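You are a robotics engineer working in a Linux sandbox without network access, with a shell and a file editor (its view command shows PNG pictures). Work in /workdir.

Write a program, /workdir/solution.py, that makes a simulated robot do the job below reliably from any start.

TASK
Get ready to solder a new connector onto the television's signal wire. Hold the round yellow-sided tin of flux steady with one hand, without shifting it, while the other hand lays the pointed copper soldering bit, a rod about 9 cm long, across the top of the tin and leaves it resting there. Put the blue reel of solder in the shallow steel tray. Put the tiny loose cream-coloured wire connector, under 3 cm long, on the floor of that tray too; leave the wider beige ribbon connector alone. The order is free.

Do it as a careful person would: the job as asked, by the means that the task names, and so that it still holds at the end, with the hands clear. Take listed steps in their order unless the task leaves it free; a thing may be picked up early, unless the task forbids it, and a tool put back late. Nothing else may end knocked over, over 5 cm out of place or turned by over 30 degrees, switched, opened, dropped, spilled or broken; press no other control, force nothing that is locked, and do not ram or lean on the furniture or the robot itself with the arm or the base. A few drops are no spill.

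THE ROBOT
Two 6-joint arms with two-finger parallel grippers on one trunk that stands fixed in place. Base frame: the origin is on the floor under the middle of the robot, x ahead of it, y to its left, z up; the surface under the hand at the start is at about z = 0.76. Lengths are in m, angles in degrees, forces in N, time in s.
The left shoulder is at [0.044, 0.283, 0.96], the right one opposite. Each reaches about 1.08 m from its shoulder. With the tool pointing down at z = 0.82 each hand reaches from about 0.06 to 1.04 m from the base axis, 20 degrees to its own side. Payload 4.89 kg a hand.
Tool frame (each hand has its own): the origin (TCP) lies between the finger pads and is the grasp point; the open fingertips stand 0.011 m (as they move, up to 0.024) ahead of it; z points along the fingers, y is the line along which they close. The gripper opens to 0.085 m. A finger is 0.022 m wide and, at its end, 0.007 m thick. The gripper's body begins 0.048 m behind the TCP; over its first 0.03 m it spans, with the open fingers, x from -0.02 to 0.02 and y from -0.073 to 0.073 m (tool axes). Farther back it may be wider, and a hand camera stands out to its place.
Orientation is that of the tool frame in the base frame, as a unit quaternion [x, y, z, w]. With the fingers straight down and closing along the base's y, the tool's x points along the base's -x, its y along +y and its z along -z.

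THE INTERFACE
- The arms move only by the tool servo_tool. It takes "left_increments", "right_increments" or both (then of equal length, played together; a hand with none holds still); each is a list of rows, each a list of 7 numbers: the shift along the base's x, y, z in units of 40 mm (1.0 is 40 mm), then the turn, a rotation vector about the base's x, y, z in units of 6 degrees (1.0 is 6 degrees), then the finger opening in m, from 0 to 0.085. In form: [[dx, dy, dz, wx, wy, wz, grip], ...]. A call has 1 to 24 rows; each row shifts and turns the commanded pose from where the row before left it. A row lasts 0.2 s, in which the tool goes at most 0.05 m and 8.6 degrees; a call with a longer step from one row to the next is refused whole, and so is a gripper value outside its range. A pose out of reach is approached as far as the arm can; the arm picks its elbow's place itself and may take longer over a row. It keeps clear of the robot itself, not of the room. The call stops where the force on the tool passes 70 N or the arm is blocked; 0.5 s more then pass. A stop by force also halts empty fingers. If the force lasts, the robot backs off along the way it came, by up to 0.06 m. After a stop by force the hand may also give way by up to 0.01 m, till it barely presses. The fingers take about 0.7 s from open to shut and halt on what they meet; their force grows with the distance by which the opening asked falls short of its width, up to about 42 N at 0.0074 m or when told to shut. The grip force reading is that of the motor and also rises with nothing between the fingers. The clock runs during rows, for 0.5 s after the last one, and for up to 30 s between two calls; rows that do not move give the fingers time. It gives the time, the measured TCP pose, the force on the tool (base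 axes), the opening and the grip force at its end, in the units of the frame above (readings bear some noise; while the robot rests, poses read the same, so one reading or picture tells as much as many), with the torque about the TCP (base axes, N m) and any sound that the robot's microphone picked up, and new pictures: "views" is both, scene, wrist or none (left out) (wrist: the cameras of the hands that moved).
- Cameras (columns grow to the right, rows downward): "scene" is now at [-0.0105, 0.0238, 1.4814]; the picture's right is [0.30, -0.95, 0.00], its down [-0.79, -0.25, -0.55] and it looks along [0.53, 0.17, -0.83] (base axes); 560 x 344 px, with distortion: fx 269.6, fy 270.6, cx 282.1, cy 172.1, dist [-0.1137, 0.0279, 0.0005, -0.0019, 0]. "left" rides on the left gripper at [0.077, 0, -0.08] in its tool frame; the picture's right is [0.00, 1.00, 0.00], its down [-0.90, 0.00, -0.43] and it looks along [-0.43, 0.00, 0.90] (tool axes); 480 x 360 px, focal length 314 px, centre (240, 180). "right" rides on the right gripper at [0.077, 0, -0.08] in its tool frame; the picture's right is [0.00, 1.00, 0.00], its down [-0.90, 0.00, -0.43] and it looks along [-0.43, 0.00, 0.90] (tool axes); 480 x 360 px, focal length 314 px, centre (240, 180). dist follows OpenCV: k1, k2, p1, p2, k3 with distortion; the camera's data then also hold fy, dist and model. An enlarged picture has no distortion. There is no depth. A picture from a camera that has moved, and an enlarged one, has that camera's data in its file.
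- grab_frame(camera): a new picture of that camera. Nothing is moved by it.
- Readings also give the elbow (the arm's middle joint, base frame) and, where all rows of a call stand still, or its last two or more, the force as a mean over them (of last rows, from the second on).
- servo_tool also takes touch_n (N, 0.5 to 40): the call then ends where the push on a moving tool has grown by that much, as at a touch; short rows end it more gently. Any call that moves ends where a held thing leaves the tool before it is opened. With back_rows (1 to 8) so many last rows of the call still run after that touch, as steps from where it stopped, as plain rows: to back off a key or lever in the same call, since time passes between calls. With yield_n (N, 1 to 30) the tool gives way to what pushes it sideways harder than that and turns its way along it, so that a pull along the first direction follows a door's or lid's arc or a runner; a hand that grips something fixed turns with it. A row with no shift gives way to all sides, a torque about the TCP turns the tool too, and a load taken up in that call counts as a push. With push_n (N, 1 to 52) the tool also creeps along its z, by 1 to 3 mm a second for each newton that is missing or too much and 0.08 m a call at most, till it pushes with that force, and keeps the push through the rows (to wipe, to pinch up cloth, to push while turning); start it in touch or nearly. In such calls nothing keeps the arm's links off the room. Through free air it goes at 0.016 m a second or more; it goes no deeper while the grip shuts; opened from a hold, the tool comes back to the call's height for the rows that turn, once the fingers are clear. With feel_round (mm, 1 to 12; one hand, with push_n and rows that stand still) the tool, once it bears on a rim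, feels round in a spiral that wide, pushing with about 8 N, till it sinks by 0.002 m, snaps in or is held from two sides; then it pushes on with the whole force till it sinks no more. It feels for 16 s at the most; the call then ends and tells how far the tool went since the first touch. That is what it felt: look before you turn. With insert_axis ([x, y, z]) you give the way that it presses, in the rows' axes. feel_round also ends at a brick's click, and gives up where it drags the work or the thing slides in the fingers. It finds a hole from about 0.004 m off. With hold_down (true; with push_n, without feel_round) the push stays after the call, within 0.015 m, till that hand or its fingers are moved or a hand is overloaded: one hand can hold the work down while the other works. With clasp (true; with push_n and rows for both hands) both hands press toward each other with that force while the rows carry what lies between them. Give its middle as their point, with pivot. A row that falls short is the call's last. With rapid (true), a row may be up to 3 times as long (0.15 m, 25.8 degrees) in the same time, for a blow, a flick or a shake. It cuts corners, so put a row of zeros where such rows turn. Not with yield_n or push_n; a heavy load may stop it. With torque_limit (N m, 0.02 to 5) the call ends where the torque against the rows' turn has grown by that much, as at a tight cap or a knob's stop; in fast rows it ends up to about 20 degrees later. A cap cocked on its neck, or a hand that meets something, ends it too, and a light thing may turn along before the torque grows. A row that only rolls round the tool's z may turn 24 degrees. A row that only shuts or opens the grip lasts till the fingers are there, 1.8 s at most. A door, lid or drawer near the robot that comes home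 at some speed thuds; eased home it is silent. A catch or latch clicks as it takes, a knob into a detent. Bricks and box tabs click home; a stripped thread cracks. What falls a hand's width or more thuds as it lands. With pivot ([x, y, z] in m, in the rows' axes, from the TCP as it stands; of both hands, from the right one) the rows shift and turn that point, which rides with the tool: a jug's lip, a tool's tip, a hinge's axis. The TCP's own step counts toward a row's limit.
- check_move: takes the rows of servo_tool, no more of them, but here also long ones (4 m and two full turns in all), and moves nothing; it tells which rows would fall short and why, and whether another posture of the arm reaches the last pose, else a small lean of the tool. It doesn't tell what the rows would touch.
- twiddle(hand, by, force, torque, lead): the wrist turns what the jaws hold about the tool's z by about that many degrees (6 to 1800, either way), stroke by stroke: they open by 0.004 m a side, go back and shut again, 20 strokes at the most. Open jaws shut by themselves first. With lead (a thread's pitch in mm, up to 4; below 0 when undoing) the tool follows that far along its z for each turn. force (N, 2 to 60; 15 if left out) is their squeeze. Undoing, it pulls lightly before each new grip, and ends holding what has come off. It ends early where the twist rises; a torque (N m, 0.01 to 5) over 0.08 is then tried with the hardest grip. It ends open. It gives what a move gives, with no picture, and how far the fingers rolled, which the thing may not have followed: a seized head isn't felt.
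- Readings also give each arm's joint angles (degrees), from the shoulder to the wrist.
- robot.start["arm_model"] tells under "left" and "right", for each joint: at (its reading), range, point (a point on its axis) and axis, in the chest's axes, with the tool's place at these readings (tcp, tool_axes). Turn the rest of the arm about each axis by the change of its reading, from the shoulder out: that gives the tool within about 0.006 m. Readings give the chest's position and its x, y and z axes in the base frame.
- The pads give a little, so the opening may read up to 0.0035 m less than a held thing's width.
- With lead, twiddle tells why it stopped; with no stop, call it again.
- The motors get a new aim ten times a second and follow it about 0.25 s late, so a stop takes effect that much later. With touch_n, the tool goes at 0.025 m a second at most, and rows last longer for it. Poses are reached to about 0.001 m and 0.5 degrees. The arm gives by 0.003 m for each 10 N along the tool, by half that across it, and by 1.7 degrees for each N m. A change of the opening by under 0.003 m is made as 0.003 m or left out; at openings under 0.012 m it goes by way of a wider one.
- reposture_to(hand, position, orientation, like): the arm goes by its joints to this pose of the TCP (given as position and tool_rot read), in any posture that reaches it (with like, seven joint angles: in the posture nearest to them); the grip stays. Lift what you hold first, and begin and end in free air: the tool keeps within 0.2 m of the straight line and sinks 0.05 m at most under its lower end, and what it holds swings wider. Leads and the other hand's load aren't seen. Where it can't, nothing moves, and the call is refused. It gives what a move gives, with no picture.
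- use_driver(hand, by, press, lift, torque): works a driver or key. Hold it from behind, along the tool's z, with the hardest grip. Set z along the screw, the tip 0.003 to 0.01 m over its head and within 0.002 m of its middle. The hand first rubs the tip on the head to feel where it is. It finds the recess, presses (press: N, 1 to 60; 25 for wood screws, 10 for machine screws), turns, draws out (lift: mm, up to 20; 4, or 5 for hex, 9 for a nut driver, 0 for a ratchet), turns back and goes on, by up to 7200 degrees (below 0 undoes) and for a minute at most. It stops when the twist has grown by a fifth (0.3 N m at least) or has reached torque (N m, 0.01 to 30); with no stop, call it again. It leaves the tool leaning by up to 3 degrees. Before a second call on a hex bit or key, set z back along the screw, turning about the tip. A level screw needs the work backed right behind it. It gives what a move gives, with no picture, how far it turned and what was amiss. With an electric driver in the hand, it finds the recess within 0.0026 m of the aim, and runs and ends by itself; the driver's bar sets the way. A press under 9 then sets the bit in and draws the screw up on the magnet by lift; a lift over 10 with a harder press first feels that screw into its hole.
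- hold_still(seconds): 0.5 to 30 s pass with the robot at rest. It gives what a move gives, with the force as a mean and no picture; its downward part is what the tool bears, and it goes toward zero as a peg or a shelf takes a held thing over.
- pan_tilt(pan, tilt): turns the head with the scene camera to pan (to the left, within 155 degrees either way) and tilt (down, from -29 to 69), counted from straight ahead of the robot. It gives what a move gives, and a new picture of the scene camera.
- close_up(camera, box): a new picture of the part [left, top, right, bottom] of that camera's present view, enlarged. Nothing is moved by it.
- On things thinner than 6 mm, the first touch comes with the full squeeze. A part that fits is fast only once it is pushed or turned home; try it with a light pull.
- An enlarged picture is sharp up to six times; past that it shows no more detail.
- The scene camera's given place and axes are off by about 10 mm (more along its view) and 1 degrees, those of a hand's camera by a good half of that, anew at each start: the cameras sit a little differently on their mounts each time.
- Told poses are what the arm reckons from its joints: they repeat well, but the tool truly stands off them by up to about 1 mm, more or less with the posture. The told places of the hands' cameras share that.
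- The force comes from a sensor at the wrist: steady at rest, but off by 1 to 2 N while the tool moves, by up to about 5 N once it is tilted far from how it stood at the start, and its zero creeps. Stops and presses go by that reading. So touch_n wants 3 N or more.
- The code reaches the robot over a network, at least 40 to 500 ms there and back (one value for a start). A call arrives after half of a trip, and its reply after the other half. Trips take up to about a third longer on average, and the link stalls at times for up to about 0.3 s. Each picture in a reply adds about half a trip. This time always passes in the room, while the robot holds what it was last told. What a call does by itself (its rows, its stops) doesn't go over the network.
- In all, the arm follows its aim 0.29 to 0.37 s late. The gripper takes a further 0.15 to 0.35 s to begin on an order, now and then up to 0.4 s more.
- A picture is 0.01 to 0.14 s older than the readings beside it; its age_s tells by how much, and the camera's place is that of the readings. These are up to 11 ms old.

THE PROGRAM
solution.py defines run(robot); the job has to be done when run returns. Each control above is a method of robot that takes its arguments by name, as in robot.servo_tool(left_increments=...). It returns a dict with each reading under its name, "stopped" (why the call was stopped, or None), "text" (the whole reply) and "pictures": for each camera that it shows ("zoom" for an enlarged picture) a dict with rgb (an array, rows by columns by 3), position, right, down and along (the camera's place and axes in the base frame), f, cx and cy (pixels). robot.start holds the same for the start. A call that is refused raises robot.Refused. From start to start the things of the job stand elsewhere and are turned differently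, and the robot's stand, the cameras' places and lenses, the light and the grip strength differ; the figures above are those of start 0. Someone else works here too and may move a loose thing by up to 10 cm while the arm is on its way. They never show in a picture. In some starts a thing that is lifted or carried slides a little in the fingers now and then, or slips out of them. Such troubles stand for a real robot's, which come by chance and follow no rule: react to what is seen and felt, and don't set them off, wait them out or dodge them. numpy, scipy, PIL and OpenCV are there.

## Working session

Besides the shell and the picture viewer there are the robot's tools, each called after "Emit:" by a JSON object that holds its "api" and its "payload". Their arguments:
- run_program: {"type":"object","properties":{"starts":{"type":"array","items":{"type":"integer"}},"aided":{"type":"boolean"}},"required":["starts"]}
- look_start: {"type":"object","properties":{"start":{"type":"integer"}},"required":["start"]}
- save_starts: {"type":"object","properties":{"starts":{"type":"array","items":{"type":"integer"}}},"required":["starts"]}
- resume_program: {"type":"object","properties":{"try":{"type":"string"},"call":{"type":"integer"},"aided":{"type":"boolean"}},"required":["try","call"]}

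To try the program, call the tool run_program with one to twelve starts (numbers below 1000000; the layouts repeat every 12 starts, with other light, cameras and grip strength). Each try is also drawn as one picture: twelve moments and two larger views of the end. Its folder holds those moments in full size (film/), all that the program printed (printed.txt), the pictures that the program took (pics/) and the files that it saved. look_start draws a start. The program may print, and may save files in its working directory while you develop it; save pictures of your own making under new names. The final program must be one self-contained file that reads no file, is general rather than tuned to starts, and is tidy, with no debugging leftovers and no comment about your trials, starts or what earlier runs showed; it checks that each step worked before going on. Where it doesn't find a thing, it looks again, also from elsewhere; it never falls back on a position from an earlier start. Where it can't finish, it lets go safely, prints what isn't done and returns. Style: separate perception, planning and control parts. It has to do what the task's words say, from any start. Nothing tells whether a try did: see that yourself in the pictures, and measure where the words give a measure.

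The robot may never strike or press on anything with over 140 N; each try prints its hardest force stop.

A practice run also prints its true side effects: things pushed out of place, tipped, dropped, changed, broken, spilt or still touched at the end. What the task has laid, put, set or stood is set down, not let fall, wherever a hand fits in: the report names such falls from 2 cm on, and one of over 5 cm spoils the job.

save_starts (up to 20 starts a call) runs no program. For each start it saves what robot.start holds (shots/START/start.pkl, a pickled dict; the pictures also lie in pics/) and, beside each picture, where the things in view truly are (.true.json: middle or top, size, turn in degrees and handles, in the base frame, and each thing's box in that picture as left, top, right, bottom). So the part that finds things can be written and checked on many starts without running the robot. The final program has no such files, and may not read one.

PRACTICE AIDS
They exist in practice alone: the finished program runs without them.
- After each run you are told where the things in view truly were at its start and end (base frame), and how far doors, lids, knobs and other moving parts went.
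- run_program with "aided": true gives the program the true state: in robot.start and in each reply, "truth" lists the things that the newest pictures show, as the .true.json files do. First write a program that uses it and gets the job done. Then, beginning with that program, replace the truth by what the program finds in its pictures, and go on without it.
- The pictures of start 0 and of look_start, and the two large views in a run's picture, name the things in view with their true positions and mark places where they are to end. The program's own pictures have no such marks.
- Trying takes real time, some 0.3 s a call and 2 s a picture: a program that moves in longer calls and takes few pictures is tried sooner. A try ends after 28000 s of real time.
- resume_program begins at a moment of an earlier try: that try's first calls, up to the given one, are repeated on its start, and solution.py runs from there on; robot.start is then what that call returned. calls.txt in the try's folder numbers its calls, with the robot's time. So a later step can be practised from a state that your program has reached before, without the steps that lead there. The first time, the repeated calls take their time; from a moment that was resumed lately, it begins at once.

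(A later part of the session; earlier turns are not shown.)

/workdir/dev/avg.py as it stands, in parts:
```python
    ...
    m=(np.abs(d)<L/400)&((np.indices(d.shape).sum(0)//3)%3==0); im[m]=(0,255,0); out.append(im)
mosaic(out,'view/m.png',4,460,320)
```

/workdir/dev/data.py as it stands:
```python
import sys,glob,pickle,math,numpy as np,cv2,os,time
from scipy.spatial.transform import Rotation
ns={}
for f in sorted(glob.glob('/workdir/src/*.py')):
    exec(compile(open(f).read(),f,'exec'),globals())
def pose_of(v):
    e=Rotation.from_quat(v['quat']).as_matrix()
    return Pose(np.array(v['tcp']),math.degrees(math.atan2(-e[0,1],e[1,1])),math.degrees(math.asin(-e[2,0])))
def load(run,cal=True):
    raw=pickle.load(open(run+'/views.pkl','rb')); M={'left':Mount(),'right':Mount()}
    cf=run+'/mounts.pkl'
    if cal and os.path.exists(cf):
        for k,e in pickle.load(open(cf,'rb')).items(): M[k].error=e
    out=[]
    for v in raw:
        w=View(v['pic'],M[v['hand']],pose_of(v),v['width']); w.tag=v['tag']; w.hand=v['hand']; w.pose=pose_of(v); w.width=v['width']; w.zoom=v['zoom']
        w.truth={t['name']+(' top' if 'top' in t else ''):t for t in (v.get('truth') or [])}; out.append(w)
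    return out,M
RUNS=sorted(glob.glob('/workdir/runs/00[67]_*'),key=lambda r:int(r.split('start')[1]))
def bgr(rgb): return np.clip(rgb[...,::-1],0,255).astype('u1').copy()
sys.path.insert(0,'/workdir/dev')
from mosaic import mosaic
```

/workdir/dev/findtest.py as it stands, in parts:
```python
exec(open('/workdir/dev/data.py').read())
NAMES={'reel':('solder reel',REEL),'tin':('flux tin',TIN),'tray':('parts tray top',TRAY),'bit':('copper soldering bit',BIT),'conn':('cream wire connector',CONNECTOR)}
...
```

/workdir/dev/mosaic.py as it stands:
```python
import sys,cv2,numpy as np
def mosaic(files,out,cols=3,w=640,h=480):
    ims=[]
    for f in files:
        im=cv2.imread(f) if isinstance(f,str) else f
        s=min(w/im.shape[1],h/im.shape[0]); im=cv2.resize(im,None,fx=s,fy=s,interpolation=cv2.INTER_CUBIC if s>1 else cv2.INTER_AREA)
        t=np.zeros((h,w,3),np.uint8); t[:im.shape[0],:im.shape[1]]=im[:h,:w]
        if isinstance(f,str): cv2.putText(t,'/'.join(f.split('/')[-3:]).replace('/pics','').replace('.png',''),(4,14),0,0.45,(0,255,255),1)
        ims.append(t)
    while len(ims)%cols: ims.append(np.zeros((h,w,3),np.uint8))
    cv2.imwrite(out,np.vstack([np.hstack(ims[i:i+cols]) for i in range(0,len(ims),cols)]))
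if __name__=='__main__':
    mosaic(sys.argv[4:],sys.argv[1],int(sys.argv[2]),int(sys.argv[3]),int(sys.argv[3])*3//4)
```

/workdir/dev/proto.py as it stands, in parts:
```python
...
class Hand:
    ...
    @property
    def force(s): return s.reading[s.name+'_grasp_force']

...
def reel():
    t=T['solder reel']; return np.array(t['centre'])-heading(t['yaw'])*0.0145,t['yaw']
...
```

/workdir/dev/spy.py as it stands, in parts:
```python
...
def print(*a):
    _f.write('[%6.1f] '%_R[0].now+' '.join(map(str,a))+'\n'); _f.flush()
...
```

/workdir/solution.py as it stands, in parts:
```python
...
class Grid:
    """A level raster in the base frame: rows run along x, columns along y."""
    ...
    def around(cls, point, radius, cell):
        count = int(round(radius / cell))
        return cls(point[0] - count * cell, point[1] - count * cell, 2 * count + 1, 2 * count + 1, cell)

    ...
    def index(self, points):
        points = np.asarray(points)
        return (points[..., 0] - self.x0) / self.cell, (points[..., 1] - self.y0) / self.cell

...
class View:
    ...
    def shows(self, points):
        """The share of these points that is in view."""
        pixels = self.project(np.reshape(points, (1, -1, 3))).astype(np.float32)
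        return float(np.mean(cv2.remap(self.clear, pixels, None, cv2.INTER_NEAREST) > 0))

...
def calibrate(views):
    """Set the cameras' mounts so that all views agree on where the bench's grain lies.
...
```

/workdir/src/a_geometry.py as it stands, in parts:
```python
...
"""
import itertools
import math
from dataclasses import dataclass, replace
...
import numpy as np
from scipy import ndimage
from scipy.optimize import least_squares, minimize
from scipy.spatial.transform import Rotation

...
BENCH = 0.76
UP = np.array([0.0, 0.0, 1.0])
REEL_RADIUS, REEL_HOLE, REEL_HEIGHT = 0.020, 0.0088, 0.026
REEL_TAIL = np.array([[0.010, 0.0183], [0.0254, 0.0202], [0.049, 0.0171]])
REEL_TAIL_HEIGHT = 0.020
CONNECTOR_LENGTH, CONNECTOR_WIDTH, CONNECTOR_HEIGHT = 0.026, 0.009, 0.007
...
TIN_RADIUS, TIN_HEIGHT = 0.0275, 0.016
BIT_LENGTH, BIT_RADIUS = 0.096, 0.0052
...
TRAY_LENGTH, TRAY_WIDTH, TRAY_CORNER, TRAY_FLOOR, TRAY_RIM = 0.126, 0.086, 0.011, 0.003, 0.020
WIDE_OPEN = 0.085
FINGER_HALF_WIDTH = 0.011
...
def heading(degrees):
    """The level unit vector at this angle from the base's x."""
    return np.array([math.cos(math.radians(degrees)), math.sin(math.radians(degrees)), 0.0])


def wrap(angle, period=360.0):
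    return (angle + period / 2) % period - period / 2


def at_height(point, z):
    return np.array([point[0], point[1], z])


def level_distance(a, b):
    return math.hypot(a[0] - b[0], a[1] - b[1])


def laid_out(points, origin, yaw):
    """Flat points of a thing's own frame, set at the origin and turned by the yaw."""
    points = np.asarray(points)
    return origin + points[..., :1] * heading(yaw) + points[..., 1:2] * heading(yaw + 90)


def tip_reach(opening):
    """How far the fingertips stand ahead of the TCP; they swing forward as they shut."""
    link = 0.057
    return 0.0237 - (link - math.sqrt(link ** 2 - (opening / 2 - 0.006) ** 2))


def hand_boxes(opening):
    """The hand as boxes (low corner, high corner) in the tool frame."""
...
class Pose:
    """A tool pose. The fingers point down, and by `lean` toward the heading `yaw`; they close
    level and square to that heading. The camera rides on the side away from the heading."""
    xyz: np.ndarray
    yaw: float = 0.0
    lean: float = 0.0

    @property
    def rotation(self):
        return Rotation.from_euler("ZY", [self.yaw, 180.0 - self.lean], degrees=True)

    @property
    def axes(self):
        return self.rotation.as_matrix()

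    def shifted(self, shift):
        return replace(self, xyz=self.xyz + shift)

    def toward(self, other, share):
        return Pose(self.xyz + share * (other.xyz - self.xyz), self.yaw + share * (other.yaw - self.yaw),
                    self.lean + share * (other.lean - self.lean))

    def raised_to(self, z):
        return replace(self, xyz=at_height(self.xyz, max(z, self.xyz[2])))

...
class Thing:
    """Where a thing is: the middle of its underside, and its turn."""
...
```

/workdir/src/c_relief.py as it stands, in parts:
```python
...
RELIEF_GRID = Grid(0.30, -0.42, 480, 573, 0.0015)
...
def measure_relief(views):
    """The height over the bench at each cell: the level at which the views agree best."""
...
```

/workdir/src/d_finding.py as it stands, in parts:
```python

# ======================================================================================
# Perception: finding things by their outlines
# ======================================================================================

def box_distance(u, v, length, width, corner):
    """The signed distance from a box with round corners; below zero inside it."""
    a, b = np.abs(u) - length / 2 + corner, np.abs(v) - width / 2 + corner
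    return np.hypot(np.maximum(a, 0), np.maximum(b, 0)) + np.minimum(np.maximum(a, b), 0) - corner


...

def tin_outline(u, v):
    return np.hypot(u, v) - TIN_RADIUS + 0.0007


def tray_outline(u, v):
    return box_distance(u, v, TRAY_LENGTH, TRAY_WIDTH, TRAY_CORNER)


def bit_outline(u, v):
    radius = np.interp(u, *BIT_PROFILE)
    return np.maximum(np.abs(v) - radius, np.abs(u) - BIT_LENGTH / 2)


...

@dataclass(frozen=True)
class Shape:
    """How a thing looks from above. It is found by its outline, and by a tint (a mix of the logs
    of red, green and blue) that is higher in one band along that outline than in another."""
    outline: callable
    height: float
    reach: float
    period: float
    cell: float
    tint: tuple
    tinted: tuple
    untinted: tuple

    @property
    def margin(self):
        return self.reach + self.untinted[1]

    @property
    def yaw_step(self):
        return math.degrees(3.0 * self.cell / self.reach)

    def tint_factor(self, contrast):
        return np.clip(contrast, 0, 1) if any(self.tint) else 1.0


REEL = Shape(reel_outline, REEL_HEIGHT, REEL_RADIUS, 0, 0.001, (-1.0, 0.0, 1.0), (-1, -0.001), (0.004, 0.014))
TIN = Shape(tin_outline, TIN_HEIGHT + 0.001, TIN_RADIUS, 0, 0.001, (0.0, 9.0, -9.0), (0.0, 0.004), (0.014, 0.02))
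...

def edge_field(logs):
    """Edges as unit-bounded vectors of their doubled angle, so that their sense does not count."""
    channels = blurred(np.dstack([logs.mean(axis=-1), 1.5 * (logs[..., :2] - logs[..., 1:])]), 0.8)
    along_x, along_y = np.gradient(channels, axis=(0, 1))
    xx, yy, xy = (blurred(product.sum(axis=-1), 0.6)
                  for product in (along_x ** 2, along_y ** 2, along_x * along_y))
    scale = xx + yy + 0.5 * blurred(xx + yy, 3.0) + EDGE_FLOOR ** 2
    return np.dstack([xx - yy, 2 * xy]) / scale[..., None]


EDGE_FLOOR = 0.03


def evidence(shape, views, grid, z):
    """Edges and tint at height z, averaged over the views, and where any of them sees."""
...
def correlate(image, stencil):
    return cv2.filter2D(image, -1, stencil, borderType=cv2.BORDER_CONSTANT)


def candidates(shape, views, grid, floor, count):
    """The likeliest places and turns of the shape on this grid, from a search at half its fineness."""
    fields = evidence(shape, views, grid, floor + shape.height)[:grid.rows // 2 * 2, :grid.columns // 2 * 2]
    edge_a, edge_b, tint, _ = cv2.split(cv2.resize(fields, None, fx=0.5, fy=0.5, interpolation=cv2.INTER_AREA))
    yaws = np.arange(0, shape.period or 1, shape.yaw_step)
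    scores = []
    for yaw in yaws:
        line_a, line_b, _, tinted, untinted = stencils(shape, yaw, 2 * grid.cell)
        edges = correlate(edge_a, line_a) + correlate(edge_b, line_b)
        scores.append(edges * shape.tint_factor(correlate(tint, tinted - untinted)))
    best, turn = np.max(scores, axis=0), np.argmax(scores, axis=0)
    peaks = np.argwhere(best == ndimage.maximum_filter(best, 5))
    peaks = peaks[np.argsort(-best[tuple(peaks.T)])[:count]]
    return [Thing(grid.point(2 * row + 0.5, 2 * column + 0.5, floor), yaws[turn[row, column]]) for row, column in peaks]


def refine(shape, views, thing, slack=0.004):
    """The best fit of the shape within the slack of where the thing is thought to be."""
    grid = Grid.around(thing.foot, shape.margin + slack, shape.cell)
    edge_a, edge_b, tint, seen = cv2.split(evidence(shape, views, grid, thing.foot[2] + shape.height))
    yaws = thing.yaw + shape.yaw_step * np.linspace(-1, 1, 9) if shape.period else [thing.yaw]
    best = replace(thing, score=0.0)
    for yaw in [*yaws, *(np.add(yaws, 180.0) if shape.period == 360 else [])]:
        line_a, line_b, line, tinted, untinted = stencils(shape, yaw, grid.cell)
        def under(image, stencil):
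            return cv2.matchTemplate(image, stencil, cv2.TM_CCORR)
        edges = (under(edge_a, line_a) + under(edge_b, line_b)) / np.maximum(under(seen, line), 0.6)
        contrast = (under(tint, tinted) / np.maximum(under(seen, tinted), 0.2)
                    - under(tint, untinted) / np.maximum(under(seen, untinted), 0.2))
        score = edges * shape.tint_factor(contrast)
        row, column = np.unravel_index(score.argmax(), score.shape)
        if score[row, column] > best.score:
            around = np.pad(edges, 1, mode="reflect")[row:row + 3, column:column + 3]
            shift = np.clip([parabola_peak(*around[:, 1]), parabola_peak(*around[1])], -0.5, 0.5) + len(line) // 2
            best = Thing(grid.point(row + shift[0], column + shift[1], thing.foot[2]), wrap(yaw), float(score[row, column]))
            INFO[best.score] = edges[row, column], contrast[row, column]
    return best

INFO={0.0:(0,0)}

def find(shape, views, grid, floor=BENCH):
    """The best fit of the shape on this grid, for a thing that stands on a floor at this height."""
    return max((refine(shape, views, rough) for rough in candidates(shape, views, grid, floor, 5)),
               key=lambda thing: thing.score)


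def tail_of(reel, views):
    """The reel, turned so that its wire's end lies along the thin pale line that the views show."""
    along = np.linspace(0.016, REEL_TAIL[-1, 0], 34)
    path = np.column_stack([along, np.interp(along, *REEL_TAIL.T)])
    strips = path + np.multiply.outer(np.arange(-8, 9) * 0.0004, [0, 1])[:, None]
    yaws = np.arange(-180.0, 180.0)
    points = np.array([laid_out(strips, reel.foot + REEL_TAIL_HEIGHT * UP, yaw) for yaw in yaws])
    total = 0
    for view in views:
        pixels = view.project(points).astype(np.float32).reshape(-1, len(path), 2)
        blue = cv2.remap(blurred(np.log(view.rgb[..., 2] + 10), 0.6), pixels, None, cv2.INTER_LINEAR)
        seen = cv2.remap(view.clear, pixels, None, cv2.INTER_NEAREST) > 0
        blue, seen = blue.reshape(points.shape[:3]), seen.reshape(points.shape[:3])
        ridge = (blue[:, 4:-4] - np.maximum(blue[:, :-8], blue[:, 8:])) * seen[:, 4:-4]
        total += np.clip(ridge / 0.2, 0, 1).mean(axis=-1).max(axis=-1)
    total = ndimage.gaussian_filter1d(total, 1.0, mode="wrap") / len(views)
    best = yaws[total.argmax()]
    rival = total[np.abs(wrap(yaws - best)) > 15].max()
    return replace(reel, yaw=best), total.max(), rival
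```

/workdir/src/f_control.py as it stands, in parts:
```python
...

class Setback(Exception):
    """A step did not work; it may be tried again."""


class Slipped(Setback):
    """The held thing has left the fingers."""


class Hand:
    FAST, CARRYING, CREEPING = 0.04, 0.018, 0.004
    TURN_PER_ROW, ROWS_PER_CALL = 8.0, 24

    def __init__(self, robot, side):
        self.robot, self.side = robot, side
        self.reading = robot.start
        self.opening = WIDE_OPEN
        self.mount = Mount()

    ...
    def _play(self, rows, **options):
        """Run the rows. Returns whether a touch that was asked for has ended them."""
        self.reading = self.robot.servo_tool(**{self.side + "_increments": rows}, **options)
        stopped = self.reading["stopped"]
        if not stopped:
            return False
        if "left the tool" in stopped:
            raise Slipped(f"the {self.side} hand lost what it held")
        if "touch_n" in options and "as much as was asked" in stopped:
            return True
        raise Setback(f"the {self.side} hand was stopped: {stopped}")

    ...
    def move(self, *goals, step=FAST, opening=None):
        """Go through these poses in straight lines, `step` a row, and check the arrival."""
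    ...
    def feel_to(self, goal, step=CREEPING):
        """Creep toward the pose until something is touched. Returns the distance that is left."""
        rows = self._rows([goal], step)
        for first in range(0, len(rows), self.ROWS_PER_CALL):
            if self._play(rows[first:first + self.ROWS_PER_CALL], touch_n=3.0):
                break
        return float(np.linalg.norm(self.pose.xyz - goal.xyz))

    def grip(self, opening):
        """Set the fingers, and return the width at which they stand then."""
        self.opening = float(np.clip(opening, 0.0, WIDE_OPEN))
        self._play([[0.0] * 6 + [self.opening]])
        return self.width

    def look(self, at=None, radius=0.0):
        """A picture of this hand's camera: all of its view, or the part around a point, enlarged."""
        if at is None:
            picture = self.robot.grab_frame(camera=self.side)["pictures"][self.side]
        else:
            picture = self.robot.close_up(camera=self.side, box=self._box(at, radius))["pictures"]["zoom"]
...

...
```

```bash
cd /workdir && python3 - <<'E'
p='/workdir/src/a_geometry.py'; s=open(p).read()
s=s.replace("from scipy import ndimage\nfrom scipy.optimize import least_squares, minimize\n","from scipy import ndimage, sparse\nfrom scipy.optimize import minimize\nfrom scipy.sparse.csgraph import dijkstra\n")
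s=s.replace("import itertools\n","import functools\nimport itertools\n")
s=s.replace('''    yaw: float = 0.0
    score: float = 0.0
''','''    yaw: float = 0.0
    score: float = 0.0

    def to_base(self, points):
        return laid_out(points, self.foot, self.yaw)

    def to_own(self, points):
        """How far these points lie along the thing, and to its left."""
        offsets = np.asarray(points) - self.foot
        return offsets @ heading(self.yaw), offsets @ heading(self.yaw + 90)
''')
open(p,'w').write(s)

p='/workdir/src/d_finding.py'; s=open(p).read()
a=s.index('def box_distance'); b=s.index('@dataclass(frozen=True)\nclass Shape')
outl=s[a:b]; s=s[:a]+s[b:]
s=s.replace('''    outline: callable
''','''    name: str
    outline: callable
''').replace('''    untinted: tuple

    @property
    def margin''','''    untinted: tuple
    least_score: float

    @property
    def margin''')
a=s.index('REEL = Shape'); b=s.index('def edge_field')
s=s[:a]+'''REEL = Shape("reel of solder", reel_outline, REEL_HEIGHT, reach=REEL_RADIUS, period=0, cell=0.001,
             tint=(-1.3, 0.0, 1.3), tinted=(-1, -0.001), untinted=(0.004, 0.014), least_score=0.40)
TIN = Shape("tin of flux", tin_outline, TIN_HEIGHT + 0.001, reach=TIN_RADIUS, period=0, cell=0.001,
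            tint=(0.0, 11.0, -11.0), tinted=(0.0, 0.004), untinted=(0.014, 0.02), least_score=0.36)
TRAY = Shape("tray", tray_outline, TRAY_RIM, reach=0.6 * TRAY_LENGTH, period=180, cell=0.0012,
             tint=(-9.0, 0.0, 9.0), tinted=(-0.005, 0.001), untinted=(0.01, 0.016), least_score=0.36)
BIT = Shape("copper bit", bit_outline, BIT_RADIUS, reach=BIT_LENGTH / 2, period=360, cell=0.001,
            tint=(3.5, -3.5, 0.0), tinted=(-1, -0.001), untinted=(0.003, 0.008), least_score=0.38)
CONNECTOR = Shape("cream connector", connector_outline, CONNECTOR_HEIGHT, reach=0.53 * CONNECTOR_LENGTH, period=180,
                  cell=0.0006, tint=(0.7, 1.4, 0.0), tinted=(-1, -0.0003), untinted=(0.002, 0.006), least_score=0.25)
TURNED_CONNECTOR = replace(CONNECTOR, outline=plain_connector_outline, height=0.006, least_score=0.40)


'''+s[b:]
s=s.replace("+ EDGE_FLOOR ** 2","+ 0.03 ** 2").replace("EDGE_FLOOR = 0.03\n\n\n","")
s=s.replace('''    def tint_factor(self, contrast):
        return np.clip(contrast, 0, 1) if any(self.tint) else 1.0

''','')
s=s.replace("shape.tint_factor(correlate(tint, tinted - untinted))","np.clip(correlate(tint, tinted - untinted), 0, 1)").replace("shape.tint_factor(contrast)","np.clip(contrast, 0, 1)")
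s=s.replace("            INFO[best.score] = edges[row, column], contrast[row, column]\n","").replace("INFO={0.0:(0,0)}\n","")
s=s.replace('''        def under(image, stencil):
            return cv2.matchTemplate(image, stencil, cv2.TM_CCORR)
''','').replace('''def candidates(''','''def under(image, stencil):
    """The same, at just those places where the stencil lies wholly on the image."""
    return cv2.matchTemplate(image, stencil, cv2.TM_CCORR)


def candidates(''')
s=s.replace('''    rival = total[np.abs(wrap(yaws - best)) > 15].max()
    return replace(reel, yaw=best), total.max(), rival
''','''    rival = total[np.abs(wrap(yaws - best)) > 15].max()
    return replace(reel, yaw=best) if total.max() > 1.5 * rival else None
''')
open(p,'w').write(s)
p='/workdir/src/a_geometry.py'; s=open(p).read()
outl=outl.replace('''def tin_outline''','''def tail_outline(u, v):
    return np.maximum(np.abs(v - np.interp(u, *REEL_TAIL.T)), np.abs(u - REEL_TAIL[-1, 0] / 2) - REEL_TAIL[-1, 0] / 2)


def whole_reel_outline(u, v):
    return np.minimum(np.hypot(u, v) - REEL_RADIUS, tail_outline(u, v))


def tin_outline''').replace('''def bit_outline''','''def tray_wall_outline(u, v):
    return np.abs(tray_outline(u, v) + 0.001) - 0.002


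def bit_outline''')
s=s.replace("def tip_reach",outl+"def tip_reach")
open(p,'w').write(s)
E
cat >> src/d_finding.py <<'E'


@dataclass(frozen=True)
class Scene:
    """What a survey has shown: the things that were found, by name, and the bench's relief."""
    things: dict
    relief: Relief

    def __getitem__(self, shape):
        if shape.name not in self.things:
            raise Setback(f"the {shape.name} was not found")
        return self.things[shape.name]


def search_area(shape):
    return Grid(0.33, -0.40, int(0.74 / shape.cell), int(0.76 / shape.cell), shape.cell)


def locate(shape, views, places):
    """The best fit of the shape in these places (grid, floor height), or None if none is good enough."""
    best = max((find(shape, views, grid, floor) for grid, floor in places), key=lambda thing: thing.score)
    print('  locate', shape.name, best.foot.round(4), round(best.yaw), round(best.score, 2))
    return best if best.score >= shape.least_score else None


def read_scene(views):
    """Find all the things of the job in a survey's views."""
    things = {}
    for shape, support, rise in ((TRAY, None, 0), (TIN, None, 0), (REEL, TRAY, TRAY_FLOOR),
                                 (CONNECTOR, TRAY, TRAY_FLOOR), (BIT, TIN, TIN_HEIGHT)):
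        places = [(search_area(shape), BENCH)]
        if support and things[support.name]:
            places.append((Grid.around(things[support.name].foot, support.reach + shape.margin, shape.cell), BENCH + rise))
        things[shape.name] = locate(shape, views, places)
    if things[REEL.name]:
        things[REEL.name] = tail_of(things[REEL.name], [view for view in views if view.shows(things[REEL.name].foot)])
    return Scene({name: thing for name, thing in things.items() if thing}, Relief(measure_relief(views)))
E
cat >> src/c_relief.py <<'E'


class Relief:
    """Heights over the bench, on the relief's grid."""

    def __init__(self, heights):
        self.heights = np.float32(heights)
        self._widened = {}

    def patched(self, outline, thing, margin, height):
        """A copy with this height within the margin of the thing's outline."""
        distance = outline(*thing.to_own(RELIEF_GRID.points(BENCH)))
        return Relief(np.where(distance < margin, height, self.heights))

    def top(self, points, margin):
        """The z of the highest thing within the margin of each point."""
        if margin not in self._widened:
            size = 2 * round(margin / RELIEF_GRID.cell) + 1
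            self._widened[margin] = cv2.dilate(self.heights, cv2.getStructuringElement(cv2.MORPH_ELLIPSE, (size, size)))
        rows, columns = RELIEF_GRID.index(points)
        return BENCH + self._widened[margin][np.clip(np.rint(rows).astype(int), 0, RELIEF_GRID.rows - 1),
                                             np.clip(np.rint(columns).astype(int), 0, RELIEF_GRID.columns - 1)]
E
cat > src/e_planning.py <<'E'


# ======================================================================================
# Planning: grasps, places and routes
# ======================================================================================

ARM_BASE = {"left": np.array([0.06, 0.42, 0.96]), "right": np.array([0.06, -0.42, 0.96])}
MIDDLE_YAW = {"left": -30.0, "right": 30.0}
HOVER = 0.10
PAIR_LEAN = 30.0
BIT_PINCH = 0.026


@dataclass(frozen=True)
class Grasp:
    """A pose of the hand at a thing, with the thing's width between the fingers, their opening
    on the way in, and the opening to ask for so that they hold it."""
    thing: Thing
    pose: Pose
    width: float
    opening: float
    squeeze: float

    def moved_to(self, thing, side):
        """The same grasp when the thing stands there."""
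        place = thing.to_base(self.thing.to_own(self.pose.xyz)) + (self.pose.xyz[2] - self.thing.foot[2]) * UP
        yaw = hand_yaw(self.pose.yaw + thing.yaw - self.thing.yaw, side)
        return replace(self, thing=thing, pose=Pose(place, yaw, self.pose.lean))


def hand_yaw(yaw, side):
    """The same heading, counted within the wrist's range."""
    return MIDDLE_YAW[side] + wrap(yaw - MIDDLE_YAW[side])


def pinch(point, yaw, lean, width):
    """The pose in which the pads, at this width, reach down to the point and cover what is over it."""
    pose = Pose(np.zeros(3), yaw, lean)
    lowest_corner = point - FINGER_HALF_WIDTH * (1 - lean / 35) * heading(yaw)
    return pose.shifted(lowest_corner - pose.to_base([FINGER_HALF_WIDTH, 0, tip_reach(width)]))


@functools.cache
def hand_points(opening, width):
    """Points that fill the hand, and the room that its fingers sweep as they shut to this width."""
    points = []
    for low, high in [*hand_boxes(opening), *hand_boxes(width)[[0, 3]]]:
        spacing = 0.004 if high[2] > 0 else 0.011
        ticks = [np.linspace(a, b, math.ceil((b - a) / spacing) + 1) for a, b in zip(low, high)]
        points += itertools.product(*ticks)
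    points = np.array(points)
    return points[points[:, 2] > -0.16]


def crowding(relief, points):
    """A cost for points that lie in the relief or close to it."""
    cost = 0.0
    for margin, weight in ((0.0, 1.0), (0.003, 0.4), (0.0075, 0.15), (0.015, 0.03)):
        depth = np.clip((relief.top(points, margin) - 0.001 - points[:, 2]) / 0.004, 0, 1)
        cost += weight * math.sqrt(depth @ depth)
    return cost


def strain(pose, side):
    """A cost for a pose near the end of the arm's reach or of the wrist's range."""
    wrist = pose.to_base([0, 0, -0.242]) - ARM_BASE[side]
    outward = math.sqrt(max(wrist[0] ** 2 + wrist[1] ** 2 - 0.127 ** 2, 0)) - 0.1
    spare = 0.817 - math.hypot(outward, wrist[2])
    twist = abs(pose.yaw - MIDDLE_YAW[side])
    return 10 * max(1 - spare / 0.03, 0) ** 2 + (max(twist - 125, 0) / 6) ** 2 + 0.2 * (twist / 125) ** 2


def grasp_cost(grasp, side, relief, rise=HOVER, opening=None):
    points = grasp.pose.to_base(hand_points(opening or grasp.opening, grasp.width))
    return crowding(relief, points) + strain(grasp.pose.shifted(rise * UP), side)


def repeat_cost(grasp, failed):
    """A cost for a grasp that is much like one that has failed."""
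    return sum(3.0 for other in failed if np.linalg.norm(other.pose.xyz - grasp.pose.xyz) < 0.004
               and abs(wrap(other.pose.yaw - grasp.pose.yaw, 180)) < 15)


def reel_grasps(reel):
    width = 2 * REEL_RADIUS
    for yaw, lean in itertools.product(np.arange(-180, 180, 7.5), (0, 12, 22)):
        yield Grasp(reel, pinch(reel.foot + 0.002 * UP, hand_yaw(yaw, "right"), lean, width), width, 0.054, 0.0), 0.0


def connector_grasps(connector):
    """Across it, at its middle or toward an end, or else lengthwise; each with a cost."""
    ways = [(0, CONNECTOR_WIDTH, shift, 100 * abs(shift)) for shift in (0, -0.005, 0.005, -0.009, 0.009)]
    for (turn, width, shift, cost), back, lean, gap in itertools.product(
            [*ways, (90, CONNECTOR_LENGTH, 0, 1.0)], (0, 180), (0, 12, 22), (0.013, 0.008)):
        point = connector.to_base([shift, 0]) + 0.001 * UP
        pose = pinch(point, hand_yaw(connector.yaw + turn + back, "right"), lean, width)
        yield Grasp(connector, pose, width, width + gap, width - 0.005), cost + (gap < 0.01) * 0.8


def wall_gap(tray, thing, points):
    """How far the nearest of these points of a thing is from the tray's wall, counted inward."""
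    return -tray_outline(*tray.to_own(thing.to_base(points))).max()


REEL_RIM = np.vstack([REEL_RADIUS * np.array([heading(angle)[:2] for angle in range(0, 360, 30)]), REEL_TAIL[-1:]])
CONNECTOR_RIM = np.array(list(itertools.product((-0.5, 0, 0.5), (-0.5, 0.5)))) * [CONNECTOR_LENGTH, CONNECTOR_WIDTH]


def tray_spots(tray, rim, relief, count):
    """The best places and turns on the tray's floor for a thing with this rim, each with a cost."""
    spots = []
    for u, v, turn in itertools.product(np.arange(-42, 43, 6), np.arange(-24, 25, 6), range(0, 360, 15)):
        spot = Thing(tray.to_base([u / 1000, v / 1000]) + TRAY_FLOOR * UP, tray.yaw + turn)
        gap = wall_gap(tray, spot, rim)
        if gap > 0.004:
            spots.append((spot, crowding(relief, spot.to_base(rim)) + 150 * max(0.016 - gap, 0)))
    best = {}
    for spot, cost in sorted(spots, key=lambda pair: pair[1]):
        best.setdefault(spot.yaw, []).append((spot, cost))
    return [pair for pairs in best.values() for pair in pairs[:count]]


def with_tray(relief, tray):
    return relief.patched(tray_outline, tray, 0.008, TRAY_FLOOR).patched(tray_wall_outline, tray, 0, TRAY_RIM)


def release_opening(grasp):
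    return grasp.width + 0.007


def plan_stowing(grasps, spots, relief, failed):
    """The best pair of a grasp and the same grasp at a spot in the tray."""
    ranked = sorted(((cost + grasp_cost(grasp, "right", relief) + repeat_cost(grasp, failed) + grasp.pose.lean / 60,
                      grasp) for grasp, cost in grasps), key=lambda pair: pair[0])
    spots = sorted(spots, key=lambda pair: pair[1])
    least, plan = math.inf, None
    for pick_cost, grasp in ranked:
        for spot, spot_cost in spots:
            put = grasp.moved_to(spot, "right")
            cost = pick_cost + spot_cost + abs(put.pose.yaw - grasp.pose.yaw) / 400
            if cost < least:
                cost += grasp_cost(put, "right", relief, 0.06, release_opening(put))
            if cost < least:
                least, plan = cost, (grasp, put)
                INFO = pick_cost, spot_cost
    if plan is None:
        raise Setback("there is no room in the tray")
    print('  plan cost %.2f pick %.2f spot %.2f' % (least, *INFO), 'yaw %.0f -> %.0f lean %.0f' % (plan[0].pose.yaw, plan[1].pose.yaw, plan[0].pose.lean), 'opening', plan[0].opening, 'at', plan[1].thing.foot.round(3), round(plan[1].thing.yaw))
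    return plan


def plan_route(relief, start, goal):
    """Level waypoints from start to goal that keep over the free bench where they can."""
    grid = Grid(0.34, -0.40, 74, 76, 0.01)
    cells = grid.points(BENCH)
    raised = sum(np.maximum(relief.top(cells, margin) - BENCH - 0.005, 0) for margin in (0.01, 0.02, 0.035))
    toll = (1 + 100 * raised).ravel()
    number = np.arange(toll.size).reshape(raised.shape)
    sides = [(number[:-1], number[1:], 1), (number[:, :-1], number[:, 1:], 1),
             (number[:-1, :-1], number[1:, 1:], 1.41), (number[:-1, 1:], number[1:, :-1], 1.41)]
    graph = sum(sparse.coo_matrix((length * (toll[a.ravel()] + toll[b.ravel()]), (a.ravel(), b.ravel())),
                                  shape=(toll.size, toll.size)) for a, b, length in sides)
    first, last = (np.linalg.norm(cells[..., :2] - end[:2], axis=-1).argmin() for end in (start, goal))
    before = dijkstra(graph, directed=False, indices=first, return_predecessors=True)[1]
    path = [last]
    while path[-1] != first:
        path.append(before[path[-1]])
    points = ndimage.gaussian_filter1d(cells.reshape(-1, 3)[path[::-1]], 2.0, axis=0, mode="nearest")
    return np.array([at_height(start, BENCH), *points[3:-3], at_height(goal, BENCH)])


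def plan_carry(relief, grasp, put, side):
    """Poses that take a thing from its grasp to over its place, no higher than the route needs."""
    route = plan_route(relief, grasp.thing.foot, put.thing.foot)
    z = max(np.minimum(relief.top(route, 0.045), BENCH + 0.036).max(), relief.top(route, 0.02).max(),
            grasp.thing.foot[2] + 0.02) + 0.009
    lengths = np.concatenate([[0], np.cumsum(np.linalg.norm(np.diff(route, axis=0), axis=1))])
    turn = put.pose.yaw - grasp.pose.yaw
    poses = []
    for share in np.linspace(0, 1, math.ceil(max(lengths[-1] / 0.017, abs(turn) / 7.5)) + 2):
        x, y = (np.interp(share * lengths[-1], lengths, route[:, axis]) for axis in (0, 1))
        poses.append(grasp.moved_to(Thing(np.array([x, y, z]), grasp.thing.yaw + share * turn), side).pose)
    print('  carry z %.3f length %.2f' % (z, lengths[-1]))
    return poses


def plan_laying(bit, tin, relief, failed):
    """The left hand's grasp of the bit, that grasp with the bit across the tin, and the right hand's
    grasp of the tin. The hands lean toward each other from opposite sides, which keeps them apart."""
    grasps = []
    for back, shift in itertools.product((0, 180), (BIT_PINCH, BIT_PINCH - 0.006)):
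        yaw = hand_yaw(bit.yaw + back, "left")
        pose = pinch(bit.foot - shift * heading(yaw) + 0.0015 * UP, yaw, PAIR_LEAN, 2 * BIT_RADIUS)
        grasp = Grasp(bit, pose, 2 * BIT_RADIUS, 0.028, 0.0)
        grasps.append((grasp_cost(grasp, "left", relief) + repeat_cost(grasp, failed)
                       + (abs(wrap(yaw + 90)) / 60) ** 2 + 100 * (BIT_PINCH - shift), grasp))
    grasp = min(grasps, key=lambda pair: pair[0])[1]
    plans = []
    for turn, skew in itertools.product(range(-60, 61, 10), (-15, 0, 15)):
        laid = Thing(at_height(tin.foot, tin.foot[2] + TIN_HEIGHT + 0.001), bit.yaw + turn - 90 - grasp.pose.yaw)
        put = grasp.moved_to(laid, "left")
        pose = pinch(tin.foot + 0.005 * UP - 0.003 * heading(90 + turn + skew), 90 + turn + skew, PAIR_LEAN, 2 * TIN_RADIUS)
        hold = Grasp(tin, pose, 2 * TIN_RADIUS, 0.070, 0.050)
        plans.append((grasp_cost(put, "left", relief) + grasp_cost(hold, "right", relief) + repeat_cost(hold, failed)
                      + (turn / 60) ** 2 + abs(skew) / 20, put, hold))
    best = min(plans, key=lambda plan: plan[0])
    print('  lay costs', [round(c, 2) for c, _ in grasps], round(best[0], 2), 'yaws', round(grasp.pose.yaw), round(best[1].pose.yaw), round(best[2].pose.yaw))
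    return (grasp, *best[1:])
E
python3 - <<'E'
p='/workdir/src/f_control.py'; s=open(p).read()
a=s.index('class Setback'); b=s.index('class Hand')
exc=s[a:b]; s=s[:a]+s[b:]
s=s.replace('''    def __init__(self, robot, side):
        self.robot, self.side = robot, side
        self.reading = robot.start
        self.opening = WIDE_OPEN
''','''    def __init__(self, robot, side, reading):
        """`reading` holds the robot's newest readings; both hands share it."""
        self.robot, self.side, self.reading = robot, side, reading
        self.opening = WIDE_OPEN
''').replace('''        self.reading = self.robot.servo_tool(**{self.side + "_increments": rows}, **options)
        stopped = self.reading["stopped"]
''','''        self.reading.update(self.robot.servo_tool(**{self.side + "_increments": rows}, **options))
        stopped = self.reading["stopped"]
''').replace('''raise Slipped(f"the {self.side} hand lost what it held")''','''raise Setback("the held thing slipped out of the fingers")''')
open(p,'w').write(s)
p='/workdir/src/a_geometry.py'; s=open(p).read()
s=s.replace('''# ======================================================================================
# Geometry''','''
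class Setback(Exception):
    """A step did not work; it may be tried again."""


# ======================================================================================
# Geometry''')
open(p,'w').write(s)
E
cat > src/g_job.py <<'E'


# ======================================================================================
# The job
# ======================================================================================

def poses(*rows):
    return [Pose(np.array(row[:3]), *row[3:]) for row in rows]


LEFT_CLEAR, LEFT_REST, RIGHT_REST = poses((0.38, 0.28, 1.04), (0.33, 0.40, 1.06, -45), (0.56, -0.22, 1.02))
LEFT_SURVEY = poses((0.42, 0.20, 1.00, 0, 0), (0.43, 0.24, 1.00, -45, 0), (0.47, 0.15, 1.01, -85, -5))
RIGHT_SURVEY = poses((0.48, -0.06, 1.02, 35, -10), (0.45, 0.06, 1.02, 0, -5), (0.55, 0.09, 1.02, 10, -10),
                     (0.62, 0.00, 1.02, 75, -5), (0.72, 0.04, 1.02, 15, 5), (0.81, -0.07, 1.02, -25, 5),
                     (0.78, -0.22, 1.02, 25, 5), (0.68, -0.17, 1.02, 0, 10), (0.65, -0.04, 1.02, -40, -15))
SURVEY_SHIFTS = np.array([[0, 0, 0], [-0.02, -0.03, -0.02], [-0.04, 0.01, 0.01], [0.0, -0.05, 0.02]])
TRAVEL_Z = 0.92
ATTEMPTS = 6


class Job:
    def __init__(self, robot):
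        self.robot = robot
        reading = dict(robot.start)
        self.left, self.right = Hand(robot, "left", reading), Hand(robot, "right", reading)
        self.calibrated = False
        self.surveys = 0
        self.scene = None
        self.failed = []
        self.held = {}

    # ---- looking -----------------------------------------------------------------------

    def survey(self):
        """Look the bench over with both hands' cameras, each time from somewhat other places."""
        shift = SURVEY_SHIFTS[self.surveys % len(SURVEY_SHIFTS)]
        self.surveys += 1
        views = []
        self.travel(self.right, RIGHT_REST, WIDE_OPEN)
        self.left.move(self.left.pose.raised_to(LEFT_CLEAR.xyz[2]), LEFT_CLEAR, opening=WIDE_OPEN)
        for hand, stations, rest in ((self.left, LEFT_SURVEY, [LEFT_REST]), (self.right, RIGHT_SURVEY, [])):
            for station in stations:
                hand.move(station.shifted(shift))
                views.append(hand.look())
            for pose in rest:
                hand.move(pose)
        if not self.calibrated:
            self.calibrated = calibrate(views) >= 60
        if not self.calibrated:
            raise Setback("the cameras could not be calibrated")
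        return read_scene(views)

    def recheck(self, hand, shape, thing, slack=0.007):
        """Take a close look at a thing. Returns it as seen now, unless it has gone from its place."""
        view = hand.look(thing.foot + shape.height * UP, shape.margin + 0.012)
        seen = refine(shape, [view], thing, slack + 0.003)
        print('  recheck', shape.name, view.number, ((seen.foot - thing.foot) * 1000).round(1), round(wrap(seen.yaw - thing.yaw), 1), round(seen.score, 2))
        if seen.score < shape.least_score or level_distance(seen.foot, thing.foot) > slack:
            raise Setback(f"the {shape.name} is not where it should be")
        return seen

    # ---- handling ----------------------------------------------------------------------

    def travel(self, hand, goal, opening):
        """Go up, across and down with an empty hand."""
        if hand.pose.xyz[2] < TRAVEL_Z - 0.02:
            hand.move(hand.pose.raised_to(TRAVEL_Z - 0.02))
        hand.move(goal.raised_to(TRAVEL_Z - 0.02), goal, opening=opening)

    def take_hold(self, hand, shape, grasp):
        """Come down on a thing, making sure that it is still there, and close on it."""
        self.travel(hand, grasp.pose.shifted(HOVER * UP), grasp.opening)
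        self.recheck(hand, shape, grasp.thing)
        hand.move(grasp.pose.shifted(0.045 * UP))
        seen = self.recheck(hand, shape, grasp.thing)
        across = heading(grasp.pose.yaw + 90)
        pose = grasp.pose.shifted(across * ((seen.foot - grasp.thing.foot) @ across))
        self.failed.append(grasp)
        short = hand.feel_to(pose)
        if short > 0.003:
            raise Setback(f"the fingers met something on their way down to the {shape.name}")
        if shape is TIN:
            hand.grip(grasp.width + 0.004)
        self.held[hand] = replace(grasp, pose=hand.pose)
        hand.grip(grasp.squeeze)
        print('  grip', shape.name, 'short %.4f' % short, hand.width, hand.reading[hand.side + '_grasp_force'])
        if not self.holds(hand):
            raise Setback(f"the fingers missed the {shape.name}")
        self.failed.pop()

    def holds(self, hand):
        """Whether the fingers stand as the grasped thing would stop them."""
        grasp = self.held[hand]
        return max(grasp.width - 0.0055, grasp.squeeze + 0.0012) < hand.width < grasp.width + 0.004

    def carry(self, hand, *path):
        hand.move(*path, step=Hand.CARRYING)
        if not self.holds(hand):
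            raise Setback("the held thing is no longer in the fingers")

    def set_down(self, hand, pose, overshoot=0.004):
        """Lower the held thing until it touches, and open the fingers."""
        left = hand.feel_to(pose.shifted(-overshoot * UP))
        print('  set down, above plan %.4f' % (left - overshoot))
        self.let_go(hand)

    def let_go(self, hand):
        grasp = self.held.pop(hand)
        hand.grip(grasp.opening if grasp.width > 0.05 else release_opening(grasp))

    def rise(self, hand):
        hand.move(hand.pose.shifted(0.04 * UP), step=0.012)

    def withdraw(self):
        """Put back whatever is still held, and take both hands out of the way."""
        for hand in (self.left, self.right):
            for step in (self.put_back, self.rise):
                try:
                    step(hand)
                except (Setback, self.robot.Refused) as trouble:
                    print(f"While withdrawing: {trouble}.")

    def put_back(self, hand):
        if hand not in self.held:
            return
        pose = self.held[hand].pose
        try:
            if self.holds(hand) and np.linalg.norm(hand.pose.xyz - pose.xyz) > 0.003:
                self.carry(hand, hand.pose.raised_to(pose.xyz[2] + 0.04), pose.raised_to(max(hand.pose.xyz[2], pose.xyz[2] + 0.04)))
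                hand.feel_to(pose.shifted(-0.004 * UP))
        finally:
            self.let_go(hand)

    # ---- the three chores ----------------------------------------------------------------

    def stow(self, shape, outline, rim, grasps_of):
        """Bring a thing onto the tray's floor."""
        thing, tray = self.scene[shape], self.scene[TRAY]
        if wall_gap(tray, thing, rim[:12]) < 0:
            relief = with_tray(self.scene.relief.patched(outline, thing, 0.007, 0.0), tray)
            if shape is REEL:
                relief = relief.patched(tail_outline, thing, 0.003, REEL_TAIL_HEIGHT)
            for other, other_outline in ((REEL, whole_reel_outline), (CONNECTOR, plain_connector_outline)):
                if other is not shape and other.name in self.scene.things:
                    relief = relief.patched(other_outline, self.scene[other], 0.002, other.height + TRAY_FLOOR)
            grasp, put = plan_stowing(grasps_of(thing), tray_spots(tray, rim, relief, 6), relief, self.failed)
            self.take_hold(self.right, shape, grasp)
            grasp = self.held[self.right]
            path = plan_carry(relief, grasp, put, "right")
            self.carry(self.right, *path)
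            self.recheck(self.right, TRAY, tray)
            self.set_down(self.right, put.pose)
            self.rise(self.right)
            thing = put.thing
            self.scene = replace(self.scene, relief=self.scene.relief.patched(outline, grasp.thing, 0.007, 0.0))
        self.travel(self.right, viewpoint(thing, self.right.pose), WIDE_OPEN)
        seen = self.recheck(self.right, shape, thing, slack=0.015)
        self.scene.things[shape.name] = seen
        if wall_gap(self.recheck(self.right, TRAY, tray, slack=0.015), seen, rim[:12]) < 0:
            raise Setback(f"the {shape.name} is not in the tray")

    def stow_reel(self):
        self.stow(REEL, whole_reel_outline, REEL_RIM, reel_grasps)

    def stow_connector(self):
        self.stow(CONNECTOR, plain_connector_outline, CONNECTOR_RIM, connector_grasps)

    def lay_bit(self):
        """Pick the bit up with the left hand, hold the tin with the right, and lay the bit across it."""
        bit, tin = self.scene[BIT], self.scene[TIN]
        if not rests_across(bit, tin):
            relief = self.scene.relief.patched(bit_outline, bit, 0.006, 0.0)
            grasp, put, hold = plan_laying(bit, tin, relief.patched(tin_outline, tin, 0.005, 0.0), self.failed)
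            self.travel(self.right, RIGHT_REST, WIDE_OPEN)
            self.take_hold(self.left, BIT, grasp)
            above = put.pose.shifted(0.013 * UP)
            behind = above.shifted(-0.075 * heading(put.pose.yaw))
            self.carry(self.left, self.left.pose.raised_to(above.xyz[2]), behind)
            self.take_hold(self.right, TIN, hold)
            self.carry(self.left, above)
            self.recheck(self.right, BIT, replace(put.thing, foot=put.thing.foot + 0.013 * UP), slack=0.02)
            self.set_down(self.left, put.pose, overshoot=0.0005)
            away = -heading(put.pose.yaw)
            self.left.move(self.left.pose.shifted(0.012 * away + 0.025 * UP), step=0.008)
            self.left.move(self.left.pose.shifted(0.03 * away + 0.10 * UP))
            self.let_go(self.right)
            self.rise(self.right)
            self.left.move(LEFT_CLEAR, LEFT_REST)
            bit = put.thing
        self.travel(self.right, viewpoint(tin, self.right.pose), WIDE_OPEN)
        self.scene.things[BIT.name] = self.recheck(self.right, BIT, bit, slack=0.02)
        if not rests_across(self.scene[BIT], self.recheck(self.right, TIN, tin, slack=0.012)):
            raise Setback("the bit does not rest across the tin")

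    def attempt(self, chore):
        """Do a chore, looking the bench over anew after each setback. Returns whether it is done."""
        for _ in range(ATTEMPTS):
            try:
                self.scene = self.scene or self.survey()
                chore()
                return True
            except (Setback, self.robot.Refused) as trouble:
                print(f"Setback: {trouble}.")
                self.scene = None
                self.withdraw()
        return False


def viewpoint(thing, pose):
    """A pose, turned about as this one, from which the camera looks down on the thing."""
    yaw = float(np.clip(pose.yaw, -45, 90))
    return Pose(at_height(thing.foot - 0.03 * heading(yaw) - [0.02, 0, 0], 0.90), yaw, 10.0)


def rests_across(bit, tin):
    along, across = bit.to_own(tin.foot)
    return bit.foot[2] > tin.foot[2] + TIN_HEIGHT / 2 and abs(along) < 0.018 and abs(across) < 0.016


def run(robot):
    job = Job(robot)
    chores = {"the reel of solder is not in the tray": job.stow_reel,
              "the connector is not in the tray": job.stow_connector,
              "the bit does not lie across the tin": job.lay_bit}
    undone = [lack for lack, chore in chores.items() if not job.attempt(chore)]
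    print("Not done: " + "; ".join(undone) + "." if undone else "Done.")
E
cat > dev/build.sh <<'E'
#!/bin/bash
# build.sh [dev]
cd /workdir
if [ "$1" = dev ]; then cat src/*.py dev/spy.py > solution.py; else cat src/*.py > solution.py; fi
python3 -m py_compile solution.py && wc -l solution.py
E
chmod +x dev/build.sh; dev/build.sh dev
cat > dev/plantest.py <<'E'
exec(open('/workdir/dev/data.py').read())
for run in sys.argv[1:]:
    V,M=load(run); t=time.time(); S=read_scene(V[:12]); print('scene %.1f'%(time.time()-t)); t=time.time()
    tray=S[TRAY]; thing=S[REEL]
    relief=with_tray(S.relief.patched(whole_reel_outline,thing,0.007,0.0),tray).patched(tail_outline,thing,0.003,0.02)
    sp=tray_spots(tray,REEL_RIM,relief,6); print('spots %.1f'%(time.time()-t),len(sp))
    g,p=plan_stowing(reel_grasps(thing),sp,relief,[]); path=plan_carry(relief,g,p,'right'); print('reel %.1f'%(time.time()-t)); t=time.time()
    relief=with_tray(S.relief.patched(whole_reel_outline,thing,0.007,0.0).patched(plain_connector_outline,S[CONNECTOR],0.007,0),tray).patched(whole_reel_outline,p.thing,0.002,0.029)
    g,p=plan_stowing(connector_grasps(S[CONNECTOR]),tray_spots(tray,CONNECTOR_RIM,relief,6),relief,[]); path=plan_carry(relief,g,p,'right'); print('conn %.1f'%(time.time()-t)); t=time.time()
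    plan_laying(S[BIT],S[TIN],relief.patched(bit_outline,S[BIT],0.006,0).patched(tin_outline,S[TIN],0.005,0),[])
E
OMP_NUM_THREADS=1 timeout 500 python3 dev/plantest.py runs/012_start13 runs/012_start17
```

```text
1185 solution.py
  locate tray [ 0.8604 -0.1213  0.76  ] 85 0.63
  locate tin of flux [0.4872 0.1098 0.76  ] 0 0.59
  locate reel of solder [0.7063 0.0767 0.76  ] 0 0.68
  locate cream connector [0.416  0.1156 0.76  ] 45 0.48
  locate copper bit [0.4599 0.2184 0.76  ] -90 0.66
scene 15.1
spots 0.2 144
  plan cost 2.55 pick 2.52 spot 0.00 yaw -8 -> -1 lean 0 opening 0.054 at [ 0.861 -0.115  0.763] 265
  carry z 0.801 length 0.27
reel 0.5
  plan cost 5.96 pick 4.06 spot 0.47 yaw 45 -> 70 lean 22 opening 0.022 at [ 0.846 -0.156  0.763] 430
  carry z 0.801 length 0.62
conn 1.2
  lay costs [np.float64(0.05), np.float64(0.65), np.float64(9.15), np.float64(9.75)] 2.02 yaws -90 -90 90
  locate tray [ 0.907  -0.1712  0.76  ] 85 0.6
  locate tin of flux [0.5328 0.0582 0.76  ] 0 0.55
  locate reel of solder [0.7533 0.0326 0.76  ] 0 0.69
  locate cream connector [0.6482 0.0176 0.76  ] 142 0.49
  locate copper bit [0.5097 0.1679 0.76  ] -91 0.66
scene 15.9
spots 0.2 144
  plan cost 12.87 pick 12.12 spot 0.00 yaw 8 -> 52 lean 22 opening 0.054 at [ 0.908 -0.159  0.763] 220
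  carry z 0.801 length 0.26
reel 0.6
  plan cost 5.29 pick 2.50 spot 0.62 yaw 142 -> 100 lean 22 opening 0.022 at [ 0.916 -0.208  0.763] 100
  carry z 0.805 length 0.37
conn 1.8
  lay costs [np.float64(0.05), np.float64(0.67), np.float64(9.13), np.float64(9.73)] 2.06 yaws -91 -90 90
```

```bash
cd /workdir && cat > dev/plantest.py <<'E'
exec(open('/workdir/dev/data.py').read())
ims=[]
def show(relief,g,S,op=None,path=None):
    G=Grid.around(g.thing.foot,0.075,0.0005); H=relief.top(G.points(0),0.0)-BENCH
    im=cv2.applyColorMap(np.clip(np.sqrt(np.maximum(H,0)/0.12)*255,0,255).astype('u1'),cv2.COLORMAP_TURBO)
    P=g.pose.to_base(hand_points(op or g.opening,g.width)); d=relief.top(P,0.003)-0.001-P[:,2]
    for p,dd in zip(P,d):
        if p[2]<0.785 or dd>0:
            r,c=G.index(p); cv2.circle(im,(int(c),int(r)),1,(0,0,255) if dd>0 else (255,255,255),-1)
    cv2.putText(im,'%.1f %.1f'%(crowding(relief,P),strain(g.pose.shifted(0.1*UP),'right')),(3,14),0,0.5,(255,255,255),1)
    ims.append(im)
for run in sys.argv[1:]:
    cf=run+'/scene.pkl'
    if os.path.exists(cf): th,H=pickle.load(open(cf,'rb')); S=Scene({k:Thing(*v) for k,v in th.items()},Relief(H))
    else:
        V,M=load(run); S=read_scene(V[:12]); pickle.dump(({k:(v.foot,v.yaw,v.score) for k,v in S.things.items()},S.relief.heights),open(cf,'wb'))
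    tray=S[TRAY]; thing=S[REEL]
    relief=with_tray(S.relief.patched(whole_reel_outline,thing,0.007,0.0),tray).patched(tail_outline,thing,0.003,0.02)
    sp=tray_spots(tray,REEL_RIM,relief,6)
    g,p=plan_stowing(reel_grasps(thing),sp,relief,[]); show(relief,g,S); show(relief,p,S,release_opening(p))
    relief=with_tray(S.relief.patched(whole_reel_outline,thing,0.007,0.0).patched(plain_connector_outline,S[CONNECTOR],0.007,0),tray).patched(whole_reel_outline,p.thing,0.002,0.029)
    g,p=plan_stowing(connector_grasps(S[CONNECTOR]),tray_spots(tray,CONNECTOR_RIM,relief,6),relief,[]); show(relief,g,S); show(relief,p,S,release_opening(p))
    relief=relief.patched(bit_outline,S[BIT],0.006,0).patched(tin_outline,S[TIN],0.005,0)
    a,b,c=plan_laying(S[BIT],S[TIN],relief,[]); show(relief,c,S); show(relief,b,S)
mosaic(ims,'view/m.png',6,301,301)
E
OMP_NUM_THREADS=1 timeout 500 python3 dev/plantest.py runs/012_start1[3578] | grep -v locate
```

```text
  plan cost 2.55 pick 2.52 spot 0.00 yaw -8 -> -1 lean 0 opening 0.054 at [ 0.861 -0.115  0.763] 265
  plan cost 5.96 pick 4.06 spot 0.47 yaw 45 -> 70 lean 22 opening 0.022 at [ 0.846 -0.156  0.763] 430
  lay costs [np.float64(0.05), np.float64(0.65), np.float64(9.15), np.float64(9.75)] 2.02 yaws -90 -90 90
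  plan cost 10.86 pick 10.83 spot 0.00 yaw 0 -> -6 lean 12 opening 0.054 at [ 0.857 -0.178  0.763] 85
  plan cost 4.78 pick 2.94 spot 0.47 yaw 62 -> 70 lean 22 opening 0.022 at [ 0.872 -0.137  0.763] 430
  lay costs [np.float64(0.05), np.float64(0.71), np.float64(9.13), np.float64(9.73)] 1.61 yaws -91 -80 100
  plan cost 12.87 pick 12.12 spot 0.00 yaw 8 -> 52 lean 22 opening 0.054 at [ 0.908 -0.159  0.763] 220
  plan cost 5.29 pick 2.50 spot 0.62 yaw 142 -> 100 lean 22 opening 0.022 at [ 0.916 -0.208  0.763] 100
  lay costs [np.float64(0.05), np.float64(0.67), np.float64(9.13), np.float64(9.73)] 2.06 yaws -91 -90 90
  plan cost 10.05 pick 9.99 spot 0.03 yaw -15 -> -12 lean 0 opening 0.054 at [ 0.863 -0.215  0.763] 265
  plan cost 2.84 pick 1.38 spot 0.19 yaw -30 -> 85 lean 12 opening 0.022 at [ 0.842 -0.25   0.763] 265
  lay costs [np.float64(0.05), np.float64(0.65), np.float64(9.15), np.float64(9.75)] 0.99 yaws -90 -60 120
```

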